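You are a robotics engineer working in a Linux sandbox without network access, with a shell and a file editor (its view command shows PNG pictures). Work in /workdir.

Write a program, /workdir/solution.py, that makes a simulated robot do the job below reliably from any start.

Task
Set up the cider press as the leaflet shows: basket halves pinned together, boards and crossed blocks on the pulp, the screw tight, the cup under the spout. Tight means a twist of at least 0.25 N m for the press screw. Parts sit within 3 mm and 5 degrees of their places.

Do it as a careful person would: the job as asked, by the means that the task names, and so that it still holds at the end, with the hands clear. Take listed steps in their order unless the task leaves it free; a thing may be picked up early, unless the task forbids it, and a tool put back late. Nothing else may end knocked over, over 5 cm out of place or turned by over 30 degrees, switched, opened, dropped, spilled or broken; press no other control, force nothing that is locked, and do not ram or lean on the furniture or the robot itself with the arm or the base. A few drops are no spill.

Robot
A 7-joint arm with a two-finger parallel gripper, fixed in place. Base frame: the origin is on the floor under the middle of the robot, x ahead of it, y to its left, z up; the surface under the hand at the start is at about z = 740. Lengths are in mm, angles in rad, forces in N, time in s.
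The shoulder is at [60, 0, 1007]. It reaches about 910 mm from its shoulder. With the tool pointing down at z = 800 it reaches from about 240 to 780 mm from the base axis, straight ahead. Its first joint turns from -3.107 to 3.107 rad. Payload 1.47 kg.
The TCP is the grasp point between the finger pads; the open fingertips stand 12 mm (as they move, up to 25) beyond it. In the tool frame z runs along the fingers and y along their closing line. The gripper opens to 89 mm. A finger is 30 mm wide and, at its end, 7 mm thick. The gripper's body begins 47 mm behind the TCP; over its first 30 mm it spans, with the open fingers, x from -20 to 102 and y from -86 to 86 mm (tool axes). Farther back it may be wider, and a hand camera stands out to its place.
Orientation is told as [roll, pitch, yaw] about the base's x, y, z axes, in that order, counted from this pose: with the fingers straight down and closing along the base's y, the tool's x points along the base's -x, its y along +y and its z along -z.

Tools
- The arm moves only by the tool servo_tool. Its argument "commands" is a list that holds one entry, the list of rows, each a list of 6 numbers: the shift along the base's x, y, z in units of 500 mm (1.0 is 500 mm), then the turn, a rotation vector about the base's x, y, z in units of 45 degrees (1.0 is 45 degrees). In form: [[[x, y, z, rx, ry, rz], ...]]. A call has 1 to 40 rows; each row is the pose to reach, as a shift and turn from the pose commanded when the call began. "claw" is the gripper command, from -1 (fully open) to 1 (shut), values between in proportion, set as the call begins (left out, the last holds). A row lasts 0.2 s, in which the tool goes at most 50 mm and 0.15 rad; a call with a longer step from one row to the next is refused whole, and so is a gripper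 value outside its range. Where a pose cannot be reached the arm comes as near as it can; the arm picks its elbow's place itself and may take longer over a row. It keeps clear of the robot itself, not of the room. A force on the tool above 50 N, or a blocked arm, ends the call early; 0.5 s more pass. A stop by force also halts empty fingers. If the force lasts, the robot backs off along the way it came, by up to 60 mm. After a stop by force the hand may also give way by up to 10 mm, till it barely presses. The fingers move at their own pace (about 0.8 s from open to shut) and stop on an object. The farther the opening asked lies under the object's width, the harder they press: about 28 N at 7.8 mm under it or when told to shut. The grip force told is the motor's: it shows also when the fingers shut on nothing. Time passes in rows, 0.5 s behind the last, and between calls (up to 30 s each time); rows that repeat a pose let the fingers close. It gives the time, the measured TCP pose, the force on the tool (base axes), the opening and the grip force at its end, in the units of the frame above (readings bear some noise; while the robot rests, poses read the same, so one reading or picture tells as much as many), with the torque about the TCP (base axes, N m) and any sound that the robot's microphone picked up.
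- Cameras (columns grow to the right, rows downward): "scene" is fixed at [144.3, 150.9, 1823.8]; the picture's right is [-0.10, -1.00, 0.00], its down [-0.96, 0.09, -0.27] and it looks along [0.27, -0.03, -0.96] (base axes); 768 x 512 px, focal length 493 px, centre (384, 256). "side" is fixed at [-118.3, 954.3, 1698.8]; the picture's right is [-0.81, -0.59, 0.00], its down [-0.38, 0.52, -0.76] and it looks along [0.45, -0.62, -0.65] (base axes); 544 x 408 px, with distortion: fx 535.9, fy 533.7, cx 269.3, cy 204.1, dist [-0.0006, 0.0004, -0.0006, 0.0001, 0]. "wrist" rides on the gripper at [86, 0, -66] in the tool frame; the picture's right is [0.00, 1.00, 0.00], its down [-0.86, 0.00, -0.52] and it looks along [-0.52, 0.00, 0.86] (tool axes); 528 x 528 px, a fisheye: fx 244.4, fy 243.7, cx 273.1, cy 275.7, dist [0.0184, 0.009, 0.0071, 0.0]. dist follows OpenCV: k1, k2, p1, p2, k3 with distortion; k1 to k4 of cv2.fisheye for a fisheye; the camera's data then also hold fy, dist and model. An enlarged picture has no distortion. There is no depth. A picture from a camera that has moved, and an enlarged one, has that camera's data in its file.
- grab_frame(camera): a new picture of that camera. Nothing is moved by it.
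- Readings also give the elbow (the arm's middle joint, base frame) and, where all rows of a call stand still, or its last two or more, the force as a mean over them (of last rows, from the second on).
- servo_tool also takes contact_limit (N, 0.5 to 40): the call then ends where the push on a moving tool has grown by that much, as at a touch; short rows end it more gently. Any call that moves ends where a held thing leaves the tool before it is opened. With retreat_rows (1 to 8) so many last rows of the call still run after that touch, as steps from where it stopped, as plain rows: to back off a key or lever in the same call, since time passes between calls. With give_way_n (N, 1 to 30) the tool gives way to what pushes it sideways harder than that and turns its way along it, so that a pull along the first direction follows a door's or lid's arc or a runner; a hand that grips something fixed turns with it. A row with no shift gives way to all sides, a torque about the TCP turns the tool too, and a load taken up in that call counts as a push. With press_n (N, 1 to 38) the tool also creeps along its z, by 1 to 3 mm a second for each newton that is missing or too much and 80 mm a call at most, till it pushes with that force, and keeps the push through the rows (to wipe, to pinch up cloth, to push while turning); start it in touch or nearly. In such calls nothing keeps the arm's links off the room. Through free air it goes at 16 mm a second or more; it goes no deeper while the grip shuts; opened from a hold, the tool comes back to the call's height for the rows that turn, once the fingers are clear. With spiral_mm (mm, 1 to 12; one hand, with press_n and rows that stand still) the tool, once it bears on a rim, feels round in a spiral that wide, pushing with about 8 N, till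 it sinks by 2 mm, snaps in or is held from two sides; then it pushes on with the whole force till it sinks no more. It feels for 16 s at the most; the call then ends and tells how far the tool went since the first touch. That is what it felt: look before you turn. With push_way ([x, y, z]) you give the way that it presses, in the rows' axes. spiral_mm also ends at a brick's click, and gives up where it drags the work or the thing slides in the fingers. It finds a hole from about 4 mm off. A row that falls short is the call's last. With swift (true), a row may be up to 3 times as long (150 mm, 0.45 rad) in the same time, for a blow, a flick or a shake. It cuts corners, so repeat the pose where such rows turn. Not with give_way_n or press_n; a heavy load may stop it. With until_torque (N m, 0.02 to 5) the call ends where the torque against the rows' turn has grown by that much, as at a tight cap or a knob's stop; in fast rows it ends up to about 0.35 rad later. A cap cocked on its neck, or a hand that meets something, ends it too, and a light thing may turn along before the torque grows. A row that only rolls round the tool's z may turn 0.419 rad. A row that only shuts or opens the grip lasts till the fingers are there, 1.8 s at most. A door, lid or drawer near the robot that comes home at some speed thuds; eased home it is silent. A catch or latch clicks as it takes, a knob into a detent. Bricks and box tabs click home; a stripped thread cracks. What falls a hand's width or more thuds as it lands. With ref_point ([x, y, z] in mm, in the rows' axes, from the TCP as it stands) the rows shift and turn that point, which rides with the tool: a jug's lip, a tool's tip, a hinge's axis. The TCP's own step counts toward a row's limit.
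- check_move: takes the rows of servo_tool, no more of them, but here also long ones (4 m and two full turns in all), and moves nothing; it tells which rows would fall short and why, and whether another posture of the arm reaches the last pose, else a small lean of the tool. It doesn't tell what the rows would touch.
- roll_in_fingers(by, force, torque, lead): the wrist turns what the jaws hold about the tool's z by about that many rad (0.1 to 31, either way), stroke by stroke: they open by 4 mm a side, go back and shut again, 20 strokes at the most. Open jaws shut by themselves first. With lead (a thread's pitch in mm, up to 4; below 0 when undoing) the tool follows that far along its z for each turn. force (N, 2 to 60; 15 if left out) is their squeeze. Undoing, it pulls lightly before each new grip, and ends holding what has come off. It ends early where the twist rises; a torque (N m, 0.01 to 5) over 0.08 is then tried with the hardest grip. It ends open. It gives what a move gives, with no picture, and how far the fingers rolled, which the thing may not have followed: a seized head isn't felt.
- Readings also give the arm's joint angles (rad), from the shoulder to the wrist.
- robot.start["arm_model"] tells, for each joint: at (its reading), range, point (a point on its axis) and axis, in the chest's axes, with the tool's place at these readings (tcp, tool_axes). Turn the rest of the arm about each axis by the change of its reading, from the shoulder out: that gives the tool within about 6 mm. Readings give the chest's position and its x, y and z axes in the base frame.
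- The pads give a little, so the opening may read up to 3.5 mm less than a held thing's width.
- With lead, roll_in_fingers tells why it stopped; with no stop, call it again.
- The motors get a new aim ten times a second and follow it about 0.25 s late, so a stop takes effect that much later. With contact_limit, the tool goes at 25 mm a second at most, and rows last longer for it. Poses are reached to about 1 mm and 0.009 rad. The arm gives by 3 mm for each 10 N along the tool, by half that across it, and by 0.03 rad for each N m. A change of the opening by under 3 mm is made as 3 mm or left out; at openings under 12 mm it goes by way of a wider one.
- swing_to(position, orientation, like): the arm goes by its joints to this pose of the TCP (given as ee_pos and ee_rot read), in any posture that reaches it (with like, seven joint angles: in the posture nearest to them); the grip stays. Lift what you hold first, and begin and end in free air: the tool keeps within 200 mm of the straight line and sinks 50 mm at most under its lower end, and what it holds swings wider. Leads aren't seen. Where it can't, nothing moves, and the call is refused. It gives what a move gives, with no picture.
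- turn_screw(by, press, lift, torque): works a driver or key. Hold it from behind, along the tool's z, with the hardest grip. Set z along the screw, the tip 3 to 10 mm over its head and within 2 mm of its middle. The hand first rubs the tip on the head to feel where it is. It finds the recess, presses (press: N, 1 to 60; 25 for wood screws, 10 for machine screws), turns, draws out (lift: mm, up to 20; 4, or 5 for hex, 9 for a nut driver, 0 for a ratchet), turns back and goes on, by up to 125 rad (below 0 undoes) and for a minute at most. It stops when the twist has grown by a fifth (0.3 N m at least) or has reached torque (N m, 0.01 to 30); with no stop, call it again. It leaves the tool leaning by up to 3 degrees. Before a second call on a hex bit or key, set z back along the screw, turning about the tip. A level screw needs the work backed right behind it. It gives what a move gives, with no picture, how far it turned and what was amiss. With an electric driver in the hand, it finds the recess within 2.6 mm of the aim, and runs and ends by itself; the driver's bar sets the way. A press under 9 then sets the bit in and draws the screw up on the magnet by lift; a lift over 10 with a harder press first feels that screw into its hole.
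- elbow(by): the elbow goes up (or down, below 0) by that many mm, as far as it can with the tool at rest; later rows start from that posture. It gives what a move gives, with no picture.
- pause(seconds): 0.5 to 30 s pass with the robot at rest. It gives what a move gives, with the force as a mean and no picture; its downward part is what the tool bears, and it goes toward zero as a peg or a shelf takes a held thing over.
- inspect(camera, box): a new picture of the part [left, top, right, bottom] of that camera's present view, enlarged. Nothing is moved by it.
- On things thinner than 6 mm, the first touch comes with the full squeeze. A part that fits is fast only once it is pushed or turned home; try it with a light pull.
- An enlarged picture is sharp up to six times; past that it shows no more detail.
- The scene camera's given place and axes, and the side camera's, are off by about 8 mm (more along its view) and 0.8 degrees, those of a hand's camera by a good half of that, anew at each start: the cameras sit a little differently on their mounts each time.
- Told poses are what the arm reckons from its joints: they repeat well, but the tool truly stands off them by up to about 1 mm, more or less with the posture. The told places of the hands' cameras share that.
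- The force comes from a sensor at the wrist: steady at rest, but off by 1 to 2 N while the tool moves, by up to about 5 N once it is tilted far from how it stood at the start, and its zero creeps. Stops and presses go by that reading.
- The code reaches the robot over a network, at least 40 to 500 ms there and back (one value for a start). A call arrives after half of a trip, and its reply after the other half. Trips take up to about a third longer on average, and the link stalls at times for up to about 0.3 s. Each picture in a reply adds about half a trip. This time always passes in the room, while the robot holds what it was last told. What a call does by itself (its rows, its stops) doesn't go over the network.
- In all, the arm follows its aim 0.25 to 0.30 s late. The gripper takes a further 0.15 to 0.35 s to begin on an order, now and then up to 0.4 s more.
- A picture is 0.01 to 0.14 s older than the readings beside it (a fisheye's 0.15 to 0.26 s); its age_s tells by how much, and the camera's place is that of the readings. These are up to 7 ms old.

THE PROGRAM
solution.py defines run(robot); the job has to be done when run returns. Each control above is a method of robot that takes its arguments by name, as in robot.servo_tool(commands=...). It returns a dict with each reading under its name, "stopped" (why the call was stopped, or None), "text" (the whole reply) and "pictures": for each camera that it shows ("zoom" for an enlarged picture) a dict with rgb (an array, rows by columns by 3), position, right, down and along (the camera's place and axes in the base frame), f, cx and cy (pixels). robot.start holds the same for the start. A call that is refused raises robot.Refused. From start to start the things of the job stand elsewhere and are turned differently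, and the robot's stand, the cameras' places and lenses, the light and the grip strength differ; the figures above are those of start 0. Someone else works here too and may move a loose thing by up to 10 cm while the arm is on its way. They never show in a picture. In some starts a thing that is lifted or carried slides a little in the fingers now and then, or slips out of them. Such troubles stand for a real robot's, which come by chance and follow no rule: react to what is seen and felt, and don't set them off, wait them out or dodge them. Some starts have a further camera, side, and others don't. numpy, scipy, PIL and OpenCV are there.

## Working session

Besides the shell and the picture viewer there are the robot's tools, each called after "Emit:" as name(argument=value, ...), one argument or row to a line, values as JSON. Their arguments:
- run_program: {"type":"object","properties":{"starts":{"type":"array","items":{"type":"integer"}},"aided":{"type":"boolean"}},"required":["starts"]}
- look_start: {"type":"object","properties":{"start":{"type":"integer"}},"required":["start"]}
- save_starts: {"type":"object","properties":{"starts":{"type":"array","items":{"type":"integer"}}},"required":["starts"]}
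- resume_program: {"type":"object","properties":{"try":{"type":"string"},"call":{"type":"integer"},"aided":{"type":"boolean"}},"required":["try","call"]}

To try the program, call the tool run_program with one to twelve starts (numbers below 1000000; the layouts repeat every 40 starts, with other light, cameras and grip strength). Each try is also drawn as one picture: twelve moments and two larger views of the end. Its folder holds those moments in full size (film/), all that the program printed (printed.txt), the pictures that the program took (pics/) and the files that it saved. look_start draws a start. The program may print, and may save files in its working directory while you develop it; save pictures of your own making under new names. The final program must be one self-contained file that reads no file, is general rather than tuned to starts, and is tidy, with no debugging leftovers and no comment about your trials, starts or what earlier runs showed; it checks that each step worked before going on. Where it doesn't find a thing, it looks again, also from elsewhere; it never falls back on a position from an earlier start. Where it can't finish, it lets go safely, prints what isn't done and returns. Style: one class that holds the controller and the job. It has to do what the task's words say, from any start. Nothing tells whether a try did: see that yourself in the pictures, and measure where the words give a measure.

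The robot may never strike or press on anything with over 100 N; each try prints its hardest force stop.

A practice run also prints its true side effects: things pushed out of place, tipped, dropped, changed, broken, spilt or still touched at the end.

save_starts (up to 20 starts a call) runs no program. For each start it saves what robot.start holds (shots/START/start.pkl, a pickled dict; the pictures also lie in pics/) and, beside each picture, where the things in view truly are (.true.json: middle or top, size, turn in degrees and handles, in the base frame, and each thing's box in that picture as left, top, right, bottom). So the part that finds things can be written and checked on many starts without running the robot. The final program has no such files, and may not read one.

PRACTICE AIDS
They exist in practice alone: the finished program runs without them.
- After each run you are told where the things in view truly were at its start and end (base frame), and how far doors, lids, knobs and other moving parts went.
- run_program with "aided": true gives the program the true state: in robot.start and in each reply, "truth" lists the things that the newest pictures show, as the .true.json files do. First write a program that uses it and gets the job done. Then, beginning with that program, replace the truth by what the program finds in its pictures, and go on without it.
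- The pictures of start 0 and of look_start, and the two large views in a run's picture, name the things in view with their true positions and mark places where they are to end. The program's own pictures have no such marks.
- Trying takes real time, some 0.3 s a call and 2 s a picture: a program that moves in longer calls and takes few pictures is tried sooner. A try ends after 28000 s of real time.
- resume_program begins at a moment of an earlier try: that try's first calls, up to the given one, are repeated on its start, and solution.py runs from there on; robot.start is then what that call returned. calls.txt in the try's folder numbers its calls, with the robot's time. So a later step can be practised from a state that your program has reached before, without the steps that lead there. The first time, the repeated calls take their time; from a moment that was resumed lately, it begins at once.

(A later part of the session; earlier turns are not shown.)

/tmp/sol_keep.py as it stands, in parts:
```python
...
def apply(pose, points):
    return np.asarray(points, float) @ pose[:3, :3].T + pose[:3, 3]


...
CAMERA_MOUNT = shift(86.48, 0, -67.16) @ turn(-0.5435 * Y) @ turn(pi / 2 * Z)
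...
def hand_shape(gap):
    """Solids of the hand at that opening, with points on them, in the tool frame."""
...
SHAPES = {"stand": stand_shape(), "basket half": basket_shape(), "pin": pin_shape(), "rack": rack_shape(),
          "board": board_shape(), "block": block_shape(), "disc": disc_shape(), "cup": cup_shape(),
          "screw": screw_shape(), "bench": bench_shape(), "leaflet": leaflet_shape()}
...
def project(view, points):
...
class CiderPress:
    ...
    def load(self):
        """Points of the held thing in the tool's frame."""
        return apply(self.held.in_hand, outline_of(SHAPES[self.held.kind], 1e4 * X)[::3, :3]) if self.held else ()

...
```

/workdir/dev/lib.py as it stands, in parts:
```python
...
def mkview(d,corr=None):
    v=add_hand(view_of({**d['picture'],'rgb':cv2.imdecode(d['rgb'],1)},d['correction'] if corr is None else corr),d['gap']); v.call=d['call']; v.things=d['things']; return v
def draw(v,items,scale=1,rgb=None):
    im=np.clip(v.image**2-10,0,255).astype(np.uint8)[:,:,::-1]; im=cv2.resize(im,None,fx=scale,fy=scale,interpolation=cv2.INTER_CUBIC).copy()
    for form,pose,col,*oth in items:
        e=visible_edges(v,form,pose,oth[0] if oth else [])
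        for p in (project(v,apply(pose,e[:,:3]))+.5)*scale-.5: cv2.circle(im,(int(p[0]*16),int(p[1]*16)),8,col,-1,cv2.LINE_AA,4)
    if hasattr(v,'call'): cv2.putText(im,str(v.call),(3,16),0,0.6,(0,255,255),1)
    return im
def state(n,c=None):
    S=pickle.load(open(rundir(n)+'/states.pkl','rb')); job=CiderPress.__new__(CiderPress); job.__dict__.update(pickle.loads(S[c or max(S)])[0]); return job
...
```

View /tmp/m1.png

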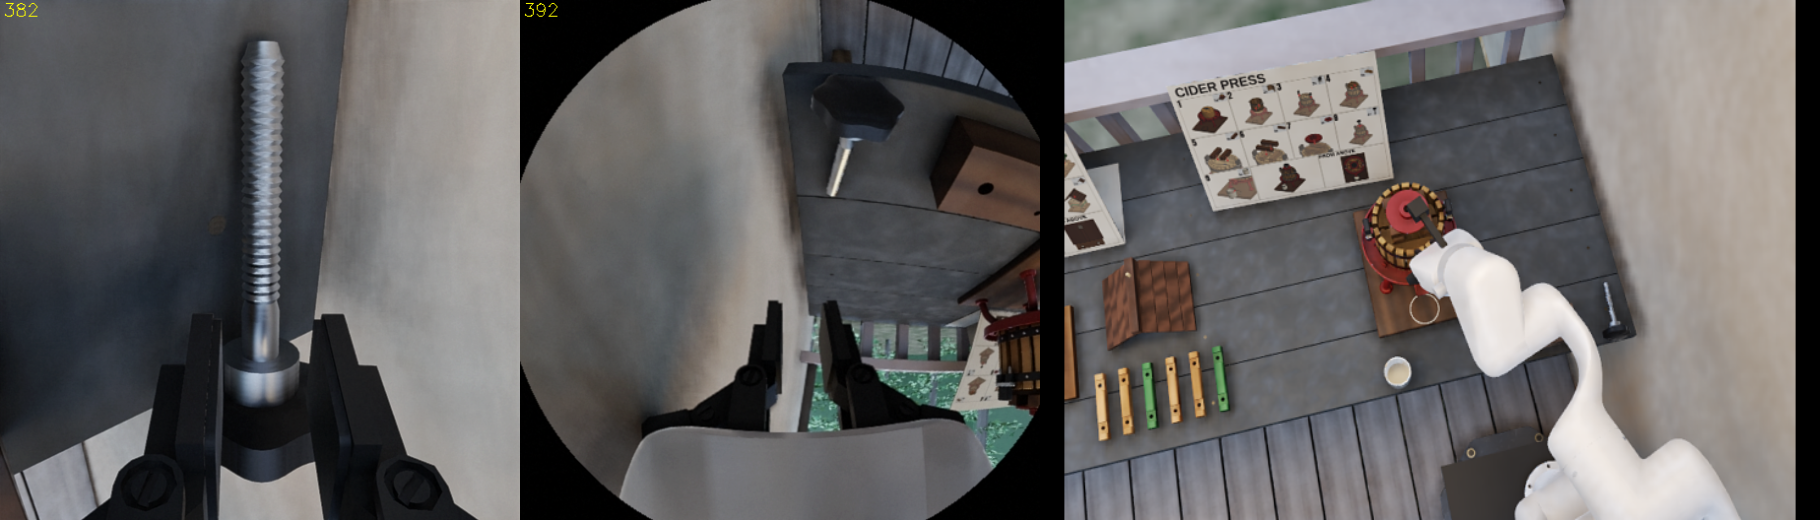

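```bash
cd /workdir; export OMP_NUM_THREADS=1; cat > /tmp/a.py <<'EOF1'
import sys; sys.path.insert(0,'/workdir/dev'); from lib import *
job=state('27_58',388); V=load('27_58'); ims=[]
for d in ([d for d in V if d['call']==392][0],[d for d in V if d['call']==378][0],[d for d in V if d['call']==386 or d['call']==387][0]):
    v=mkview(d); im=draw(v,[],1.3); tool=v.told@inv(CAMERA_MOUNT); h=hand_shape(round(d['gap'])); P=h.points[h.points[:,0]<40]
    for p in (project(v,apply(tool,P))+.5)*1.3-.5: cv2.circle(im,(int(p[0]),int(p[1])),1,(0,255,0),-1)
    for t in job.things:
        if t.kind=='rack':
            for p in (project(v,apply(t.pose,SHAPES['rack'].edges[:,:3]))+.5)*1.3-.5: cv2.circle(im,(int(p[0]),int(p[1])),1,(0,0,255),-1)
    ims.append(im); print(d['gap'],im.shape)
cv2.imwrite('/tmp/m1.png',np.hstack([cv2.resize(i,(686,686)) for i in ims]))
EOF1
python3 /tmp/a.py
```

```text
20.4 (686, 686, 3)
22.8 (686, 686, 3)
88.4 (686, 686, 3)
```

View /tmp/m1.png

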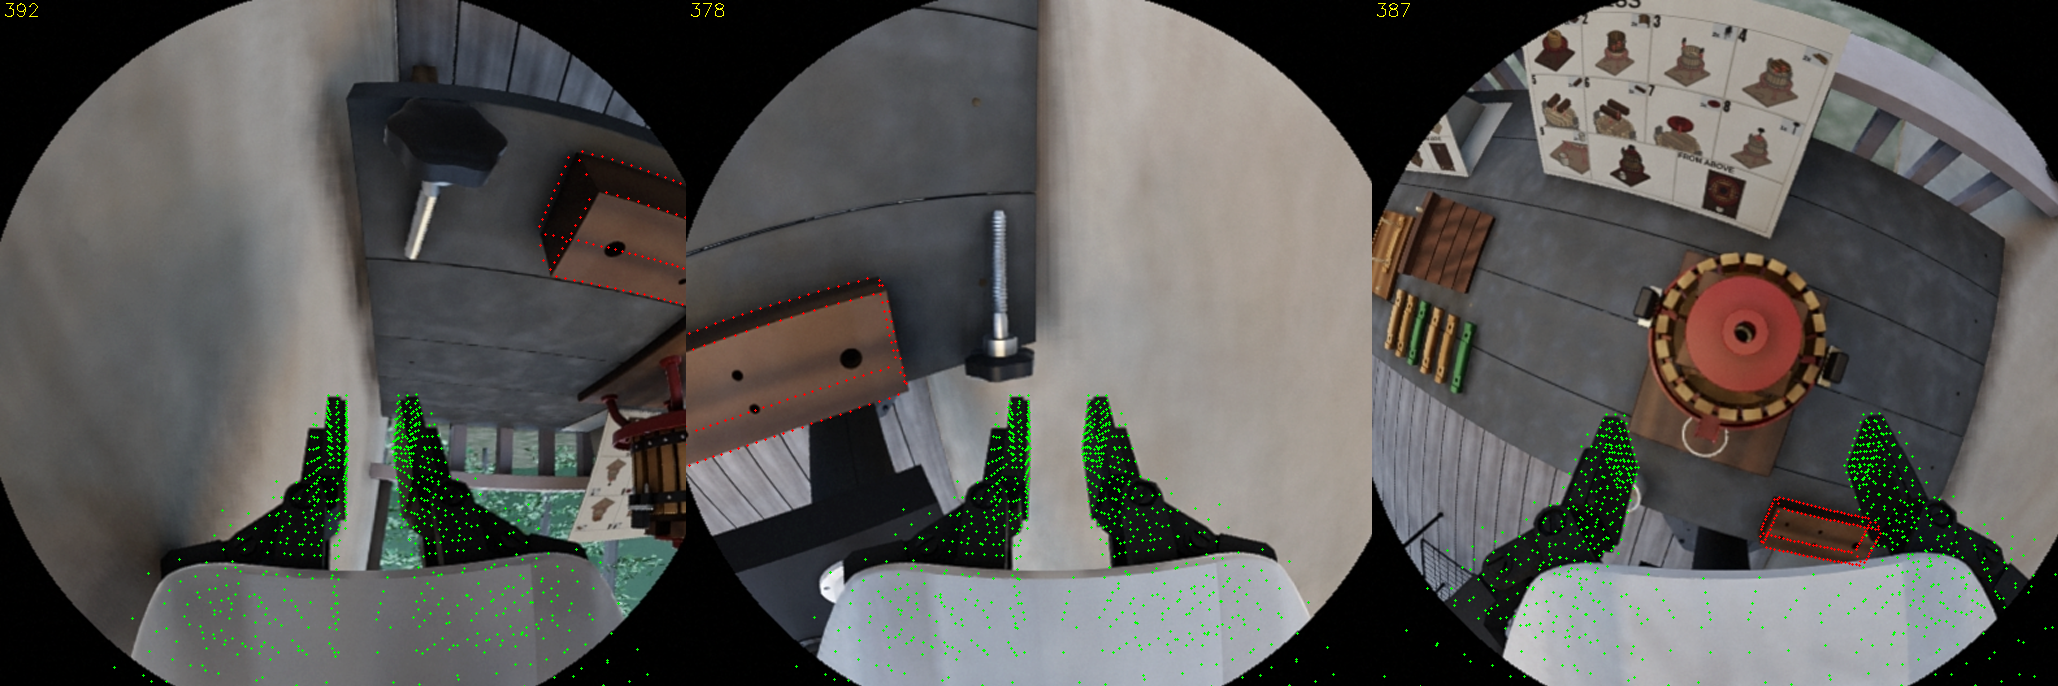

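```bash
cd /workdir; ls; wc -l src/*.py
```

```text
dev
pics
runs
shots
solution.py
src
start0
    76 src/1_geo.py
   246 src/2_shapes.py
   287 src/3_vision.py
   225 src/4_parts.py
  1126 src/5_job.py
  1960 total
```

```bash
cd /workdir; sed -n 1,330p src/5_job.py
```

```text
# ---------------------------------------------------------------- the robot and the job

class CiderPress:
    def __init__(self, robot):
        self.robot, start = robot, robot.start
        model, chest = start["arm_model"], np.array(start["chest position"])
        self.model = Record(
            at=np.array(model["at"]), limits=np.array(model["range"]), points=model["point"] + chest,
            axes=unit(np.array(model["axis"])),
            tool=pose_of(Rotation.from_matrix(np.transpose(model["tool_axes"])).as_matrix(), model["tcp"] + chest))
        self.base = self.model.points[0]
        self.open_air = np.array([440, 150, BENCH_Z])
        self.tool = np.eye(4)
        self.held = None
        self.note(start)
        self.opening = self.gap
        self.lens = view_of(start["pictures"]["wrist"])
        self.correction = np.eye(4)
        self.stand = None
        self.things = []
        self.hunches = []
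        self.earlier = {}
        self.last_seen = None
        self.work_area = None
        self.border = None
        self.in_the_way = []
        self.nearer = None
        self.failed_grips = []
        self.moves = 0
        self.steps = leaflet_steps()
        self.tight = False
        self.furniture = [obstacle(box(-2000, 2000, -2000, 2000, -50, 0, step=2000), shift(z=BENCH_Z)),
                          obstacle(drum(49, 0, 310), shift(*self.base[:2], BENCH_Z))]

    # ------------------------------------------------------------ the arm's geometry

    def forward(self, joints):
        """Tool poses for rows of joint angles, with a point on each joint's axis and that axis."""
        chain, points, axes = np.tile(np.eye(4), (len(joints), 1, 1)), [], []
        for angles, point, axis in zip((joints - self.model.at).T, self.model.points, self.model.axes):
            points.append(chain[:, :3] @ [*point, 1])
            axes.append(chain[:, :3, :3] @ axis)
            link = np.tile(np.eye(4), (len(joints), 1, 1))
            link[:, :3, :3] = Rotation.from_rotvec(angles[:, None] * axis).as_matrix()
            link[:, :3, 3] = point - link[:, :3, :3] @ point
            chain = chain @ link
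        return chain @ self.model.tool, np.stack(points, axis=1), np.stack(axes, axis=1)

    def inverse(self, tools):
        """Joint angles with the elbow up for each tool pose, and how awkward they are (inf: out of reach)."""
        tools = np.array(tools)
        wrist = tools[:, :3, 3] - 200 * tools[:, :3, 2] - self.base
        bearing = np.arctan2(wrist[:, 1], wrist[:, 0])
        yaw = np.arctan2(-tools[:, 1, 0] - tools[:, 0, 1], tools[:, 1, 1] - tools[:, 0, 0])
        joints = np.outer(bearing, [1, 0, 0, 0, 0, 0, 1]) + [0, 0.2, 0, 1.9, 0, 1.05, pi]
        joints[:, 6] -= yaw
        low, high = self.model.limits.T + [[0.1], [-0.1]]
        low[2:], high[2:] = [0, 0.62, -2.4, 0.1, -9], [0, 3.1, 2.4, 2.9, 19]
        for _ in range(22):
            reached, points, axes = self.forward(joints)
            angles = Rotation.from_matrix(tools[:, :3, :3] @ reached[:, :3, :3].transpose(0, 2, 1)).as_rotvec()
            miss = np.c_[tools[:, :3, 3] - reached[:, :3, 3], 300 * angles]
            slopes = np.dstack([np.cross(axes, reached[:, None, :3, 3] - points), 300 * axes])
            slopes[:, 2] = 0
            step = np.linalg.solve(slopes @ slopes.transpose(0, 2, 1) + 30 * np.eye(7), slopes @ miss[..., None])
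            joints = np.clip(joints + step[..., 0] / np.maximum(1, np.abs(step).max(axis=1) / 0.5), low, high)
        joints[:, 6] = (joints[:, 6] + pi) % (2 * pi) - pi
        roll = np.abs(joints[:, 6])
        strain = (2 * ramp(roll, 2.2, 2.85) ** 2 + ramp(joints[:, 3], 1.0, 0.6) ** 2
                  + ramp(joints[:, 3], 2.8, 3.1) ** 2 + ramp(joints[:, 5], 0.6, 0.1) ** 2
                  + ramp(np.abs(joints[:, 4]), 0.8, 2.0) ** 2)
        return joints, np.where((norm(miss, axis=1) < 0.5) & (roll < 2.85), strain, np.inf)

    def bearing(self, point):
        return np.arctan2(*(point - self.base)[1::-1])

    def within_reach(self, tool):
        """The nearest pose that the arm reaches easily, going from that one toward the middle of its range."""
        outward = (tool[:3, 3] - self.base) * [1, 1, 0]
        way = (400 - norm(outward)) * unit(outward)
        tools = [shift(*share * way) @ tool for share in np.linspace(0, 1, 12)]
        joints, _ = self.inverse(tools)
        misses = norm(self.forward(joints)[0] - tools, axis=(1, 2))
        return tools[np.argmax((misses < 0.5) & (joints[:, 3] > 0.78) & (joints[:, 3] < 2.85))]

    def obstacles(self, without=None):
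        things = [self.stand, *self.things] if self.stand else []
        return self.furniture + [obstacle(SHAPES[t.kind], t.pose) for t in things
                                 if t is not without and t is not self.held]

    def room(self, joints, gap, obstacles, load=()):
        """How far hand, arm and load stay from each obstacle (columns) in each posture (rows), up to 40 mm."""
        tools, axles, _ = self.forward(joints)
        hand = hand_shape(round(gap))
        carried = np.vstack([hand.points, np.reshape(load, (-1, 3)), [[0, 0, -190], [0, 0, -250]]])
        forearm = axles[:, 3:4] + np.linspace(0, 1, 6)[:, None] * (axles[:, 4:5] - axles[:, 3:4])
        points = np.hstack([carried @ tools[:, :3, :3].transpose(0, 2, 1) + tools[:, None, :3, 3], forearm])
        margins = np.r_[hand.margins, np.zeros(len(load)), 55, 60, np.full(6, 75)]
        room = np.full((len(joints), len(obstacles)), 40.0)
        points = points.astype(np.float32)
        squares = (points ** 2).sum(axis=2)
        for column, body in enumerate(obstacles):
            distances = squares - points @ np.float32(2 * body.middle) + np.float32(body.middle @ body.middle)
            rows, near = np.nonzero(distances < np.float32(body.radius + margins + 40) ** 2)
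            for first in range(0, len(rows), 20000):
                r, n = rows[first:first + 20000], near[first:first + 20000]
                np.minimum.at(room[:, column], r, depth_outside(points[r, n], body.solids) - margins[n])
        return room

    # ------------------------------------------------------------ moving

    def note(self, reply):
        """Takes in the readings of a reply. They are noisy, so a tool pose that agrees with them is kept."""
        self.joints, self.gap = np.array(reply["joint angles"]), reply["finger_gap"]
        self.force = np.array(reply["ft_force"])
        read = pose_of(Rotation.from_euler("xyz", reply["ee_rot"]).as_matrix(), reply["ee_pos"]) @ TOOL_DOWN
        way, angle = apart(read, self.tool)
        if reply["stopped"] or way > 1.5 or angle > 0.008:
            self.tool = read
        if self.held:
            self.held.pose = self.tool @ self.held.in_hand
            if self.gap < self.held.grip_gap - 4 or "left the tool" in str(reply["stopped"]):
                lost, self.held = self.held, None
                self.forget([lost])
                self.last_seen = None
                raise Setback(f"the {lost.kind} has slipped out")
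        posture(self, reply)  #D
        return reply

    def follow(self, poses, **options):
        """Runs the tool through the poses, one a row. Tells whether it got through without a stop."""
        for first in range(0, len(poses), 40):
            chunk = poses[first:first + 40]
            rows = [[*(p[:3, 3] - self.tool[:3, 3]) / 500, *untwist(p @ inv(self.tool))[3:] / (pi / 4)] for p in chunk]
            self.tool = chunk[-1]
            reply = self.note(self.robot.servo_tool(commands=[np.round(rows, 6).tolist()], **options))
            if reply["stopped"] or apart(self.tool, chunk[-1])[0] > 4: dbg("   stop", str(reply["stopped"])[:50], "of", len(rows), six(inv(chunk[-1]) @ self.tool), self.force)  #D
            if reply["stopped"]:
                return False
        return apart(self.tool, poses[-1])[0] < 8

    def line(self, goal, step=20.0, **options):
        return self.follow(paced([self.tool, goal], step) + [goal], **options)

    def set_opening(self, opening):
        if abs(opening - self.opening) > 1:
            self.opening = opening
            self.follow([self.tool] * 4, claw=float(np.clip(1 - (opening + 0.4) / 44.6, -1, 1)))

    def stops_above(self, tool, height, inward):
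        """The poses by which the tool rises straight to that height, and then moves that far in from the walls."""
        stops = [tool]
        if tool[2, 3] < height:
            top = self.within_reach(shift(z=height - tool[2, 3]) @ tool)
            stops += [between(tool, top, share) for share in (0.25, 0.5, 0.75, 1)]
        if inward:
            way = (self.open_air - stops[-1][:3, 3]) * [1, 1, 0]
            stops.append(self.within_reach(shift(*unit(way) * min(inward, norm(way))) @ stops[-1]))
        return stops

    def load(self):
        """Points of the held thing in the tool's frame."""
        return apply(self.held.in_hand, outline_of(SHAPES[self.held.kind], 1e4 * X)[::3, :3]) if self.held else ()

    def route(self, goal):
        """Tool poses of a way to the goal, by the joints and over whatever lies between."""
        obstacles, routes = self.obstacles(), []
        heights = BENCH_Z + np.array([0, 170, 230, 290, 350, 410, 470])[int(norm((goal - self.tool)[:2, 3]) > 110):]
        for height, inward in sorted(product(heights, (0, 120, 300)), key=lambda way: way[0] + 0.9 * way[1]):
            out, back = (self.stops_above(tool, height, inward) for tool in (self.tool, goal))
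            joints, _ = self.inverse(out + back[::-1])
            joints[:len(out), 6] = np.unwrap([self.joints[6], *joints[:len(out), 6]])[1:]
            joints[len(out):, 6] = np.unwrap(joints[:len(out) - 1:-1, 6])[::-1]
            if np.abs(joints[1:, 6]).max() > 3.05:
                continue
            path = np.vstack([np.linspace(a, b, int(norm((b - a) * [30, 25, 0, 20, 12, 12, 6])) + 1, endpoint=False)
                              for a, b in zip(joints, joints[1:])] + [joints[-1]])
            tools = self.forward(path)[0]
            room = self.room(path, self.gap, obstacles, self.load())
            wanted = np.minimum(*[room[k] + 0.15 * norm(tools[:, :3, 3] - tools[k, :3, 3], axis=1)[:, None]
                                  for k in (0, -1)])
            spare = (room - np.minimum(wanted, 28)).min()
            if room.min() >= min(3, room[0].min() - 1, room[-1].min() - 1):
                routes.append((spare - 0.01 * (height + inward), np.array([self.tool, *tools[1:-1], goal])))
                if spare > -4:
                    break
        if not routes:
            raise Setback("no free way for the arm")
        if spare < -4 or inward: dbg("   route", height, inward, round(max(r[0] for r in routes)), len(path))  #D
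        return max(routes, key=lambda route: route[0])[1]

    def travel(self, goal):
        """Goes to the goal in legs, between which the elbow is seen to."""
        tools = self.route(goal)
        turned = np.cumsum([apart(a, b)[1] for a, b in zip(tools, tools[1:])])
        count = int(turned[-1] / 2.2) + 1
        for leg in np.split(tools[1:], np.searchsorted(turned, turned[-1] * np.arange(1, count) / count)):
            self.right_elbow()
            if len(leg) and not self.follow(paced([self.tool, *leg], 35 if self.held else 48) + [leg[-1]]):
                raise Setback("the arm was stopped on its way")
        self.right_elbow()

    def right_elbow(self):
        """Brings the elbow back up where there is room for it: it drifts aside in the course of the rows."""
        wanted = self.inverse([self.tool])[0][0]
        path = np.linspace(self.joints, wanted, 9)
        elbows = self.forward(path)[1][:, 3]
        if (abs(self.joints[2]) < 0.5 and norm(elbows[0] - elbows[-1]) < 45 or abs(wanted[6] - self.joints[6]) > 2
                or abs(wanted[6]) > 2.95 or self.room(path, self.gap, self.obstacles(), self.load()).min() < 18):
            return
        tool, angles = self.tool, Rotation.from_matrix((self.tool @ TOOL_DOWN)[:3, :3]).as_euler("xyz")
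        dbg("   swing", self.joints - wanted, norm(elbows[0] - elbows[-1]), self.held and self.held.kind)  #D
        with suppress(self.robot.Refused):
            self.note(self.robot.swing_to(position=tool[:3, 3].tolist(), orientation=angles.tolist(), like=wanted.tolist()))

    # ------------------------------------------------------------ looking

    def frame_around(self, points):
        """The part of the hand camera's picture that holds the points."""
        self.lens.pose = self.tool @ CAMERA_MOUNT @ self.correction
        pixels = project(self.lens, points)
        return np.clip([pixels.min(axis=0) - 14, pixels.max(axis=0) + 14], 95, 445).astype(int)

    def picture(self, corners=None):
        """A view from the hand camera, enlarged to the corners where they are given."""
        if corners is None:
            view = view_of(self.robot.grab_frame(camera="wrist")["pictures"]["wrist"], self.correction)
            self.lens.grey = view.grey
        else:
            reply = self.robot.inspect(camera="wrist", box=np.ravel(corners).tolist())
            view = view_of(reply["pictures"]["zoom"], self.correction)
            view.grey = self.lens.grey
        self.tool = view.told @ inv(CAMERA_MOUNT)
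        hand = hand_shape(round(self.gap))
        view.hand = [planes @ inv(self.tool) for planes in hand.solids]
        view.hand_corners = [apply(self.tool, corners) for corners in hand.boxes]
        keep(self, view)  #D
        return view

    def look_at(self, points):
        """A view from the hand camera, enlarged around the points."""
        corners = self.frame_around(points)
        return self.picture(corners if np.diff(corners, axis=0).min() > 25 else None)

    def look(self, *things):
        return self.look_at(np.vstack([extent(thing) for thing in things]))

    def close_ups(self, view, thing):
        """The enlarged tiles of the view just taken that show the thing."""
        first, last = np.searchsorted(TILE_EDGES[1:-1], self.frame_around(extent(thing)) + [[10], [-10]])
        cells = list(product(*map(range, first, last + 1)))
        for cell in cells:
            if cell not in view.tiles:
                view.tiles[cell] = self.picture([TILE_EDGES[list(cell)] - 2, TILE_EDGES[np.add(cell, 1)] + 2])
        return [view.tiles[cell] for cell in cells]

    def vantage(self, point, yaw, slant, distance):
        """A tool pose whose camera looks at the point; yaw counts from the point's bearing, slant from the plumb.

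        Where the hand has no room there, it is moved toward the open air over the bench.
        """
        camera = shift(*point) @ turn((self.bearing(point) + yaw) * Z) @ turn(-slant * Y) @ TOOL_DOWN @ turn(pi / 2 * Z)
        wanted = camera @ shift(z=-distance) @ inv(CAMERA_MOUNT)
        for share in np.linspace(0, 1, 11):
            tool = self.within_reach(shift(*share * (self.open_air + 430 * Z - wanted[:3, 3])) @ wanted)
            if self.room(self.inverse([tool])[0], 88, self.obstacles()).min() > 25:
                break
        return tool

    def solids(self, near, without=()):
        """The solids of the things around a pose, which may hide what stands there."""
        return [planes @ inv(t.pose) for t in [self.stand, *self.things]
                if not among(t, without) and apart(t.pose, near)[0] < 330 for planes in SHAPES[t.kind].solids]

    def best_fit(self, form, starts, views, **options):
        return max((fit(form, pose, views, **options) for pose in starts), key=lambda found: found.quality,
                   default=Record(quality=0.0))

    def find_stand(self, views):
        middle = self.base + [390, 150, 0]
        found = max((self.best_fit(SHAPES["stand"], sightings(SHAPES["stand"], view, middle, 600, cell=5, count=3),
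                                   [view], reach=10) for view in views), key=lambda found: found.quality)
        dbg("stand", found.quality)  #D
        if found.quality > 0.35:
            self.stand = Record(kind="stand", pose=found.pose)
        return found.quality > 0.35

    def calibrate(self, views):
        """Finds how the camera truly sits on the hand, from views of the stand."""
        form, play = SHAPES["stand"], np.r_[ON_SURFACE, 6, 6, 6, 0.02, 0.02, 0.02]
        singles = [fit(form, self.stand.pose, [view], reach=10) for view in views]
        scans = [scan(v, visible_edges(v, form, s.pose, []), s.pose, 1.5) for v, s in zip(views, singles)]
        start, drift = self.stand.pose, np.r_[np.zeros(6), untwist(self.correction)]
        frame = shift(*start[:3, 3])
        for width in (None, None, 3.0, 2.0, 1.5, 1.0, 1.0):
            rows, offsets, weights = [], [], []
            for view, single, scanned in zip(views, singles, scans):
                if width:
                    scanned = scan(view, visible_edges(view, form, self.stand.pose, []), self.stand.pose, width)
                    offset, weight = nearest_edges(scanned)
                else:
                    seen = apply(view.pose @ inv(view.told @ self.correction), scanned.points)
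                    modelled = apply(self.stand.pose @ inv(single.pose), scanned.points)
                    offset, weight = ((seen - modelled) * scanned.normals).sum(axis=1), np.ones(len(seen))
                rows.append(np.c_[leverage(scanned, frame), -leverage(scanned, view.pose)])
                offsets.append(offset)
                weights.append(weight)
            drift += solve(np.vstack(rows), np.hstack(offsets), np.hstack(weights), play, drift, (width or 15) / 3)
            self.stand.pose = frame @ twist(drift[:6]) @ inv(frame) @ start
            for view in views:
                view.pose = view.told @ twist(drift[6:])
        self.correction = twist(drift[6:])
        shares = [np.mean(np.abs(offset) < 0.6) for offset in offsets]
        dbg("calibration", drift[6:9], drift[9:] * 1000, np.array(shares), np.array([s.quality for s in singles]))  #D
        return min(shares) > 0.5

    def find_furniture(self, view):
        """Finds the bench, and with it the wall at its end, and the leaflets that stand on it."""
        middle, spout = self.stand.pose[:3, 3], self.stand.pose[:3, 0]
        self.ahead = ahead = spout * np.sign(spout @ (middle - self.base))
        self.open_air = middle - 100 * ahead
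        del self.furniture[2:]
        yaw = np.arctan2(ahead[1], ahead[0])
        form, corner = SHAPES["bench"], middle - 300 * ahead - 450 * np.cross(Z, ahead)
        bench = self.best_fit(form, sightings(form, view, corner, 250, (yaw - 0.3, yaw + 0.3), 5), [view], reach=8)
        if bench.quality > 0.25:
            self.furniture.append(obstacle(box(-200, 900, -300, -12, 0, 1200, step=300), bench.pose))
        form = SHAPES["leaflet"]
        starts = sightings(form, view, middle + 170 * ahead, 260, (yaw - 0.4, yaw + 0.4), 5)
```

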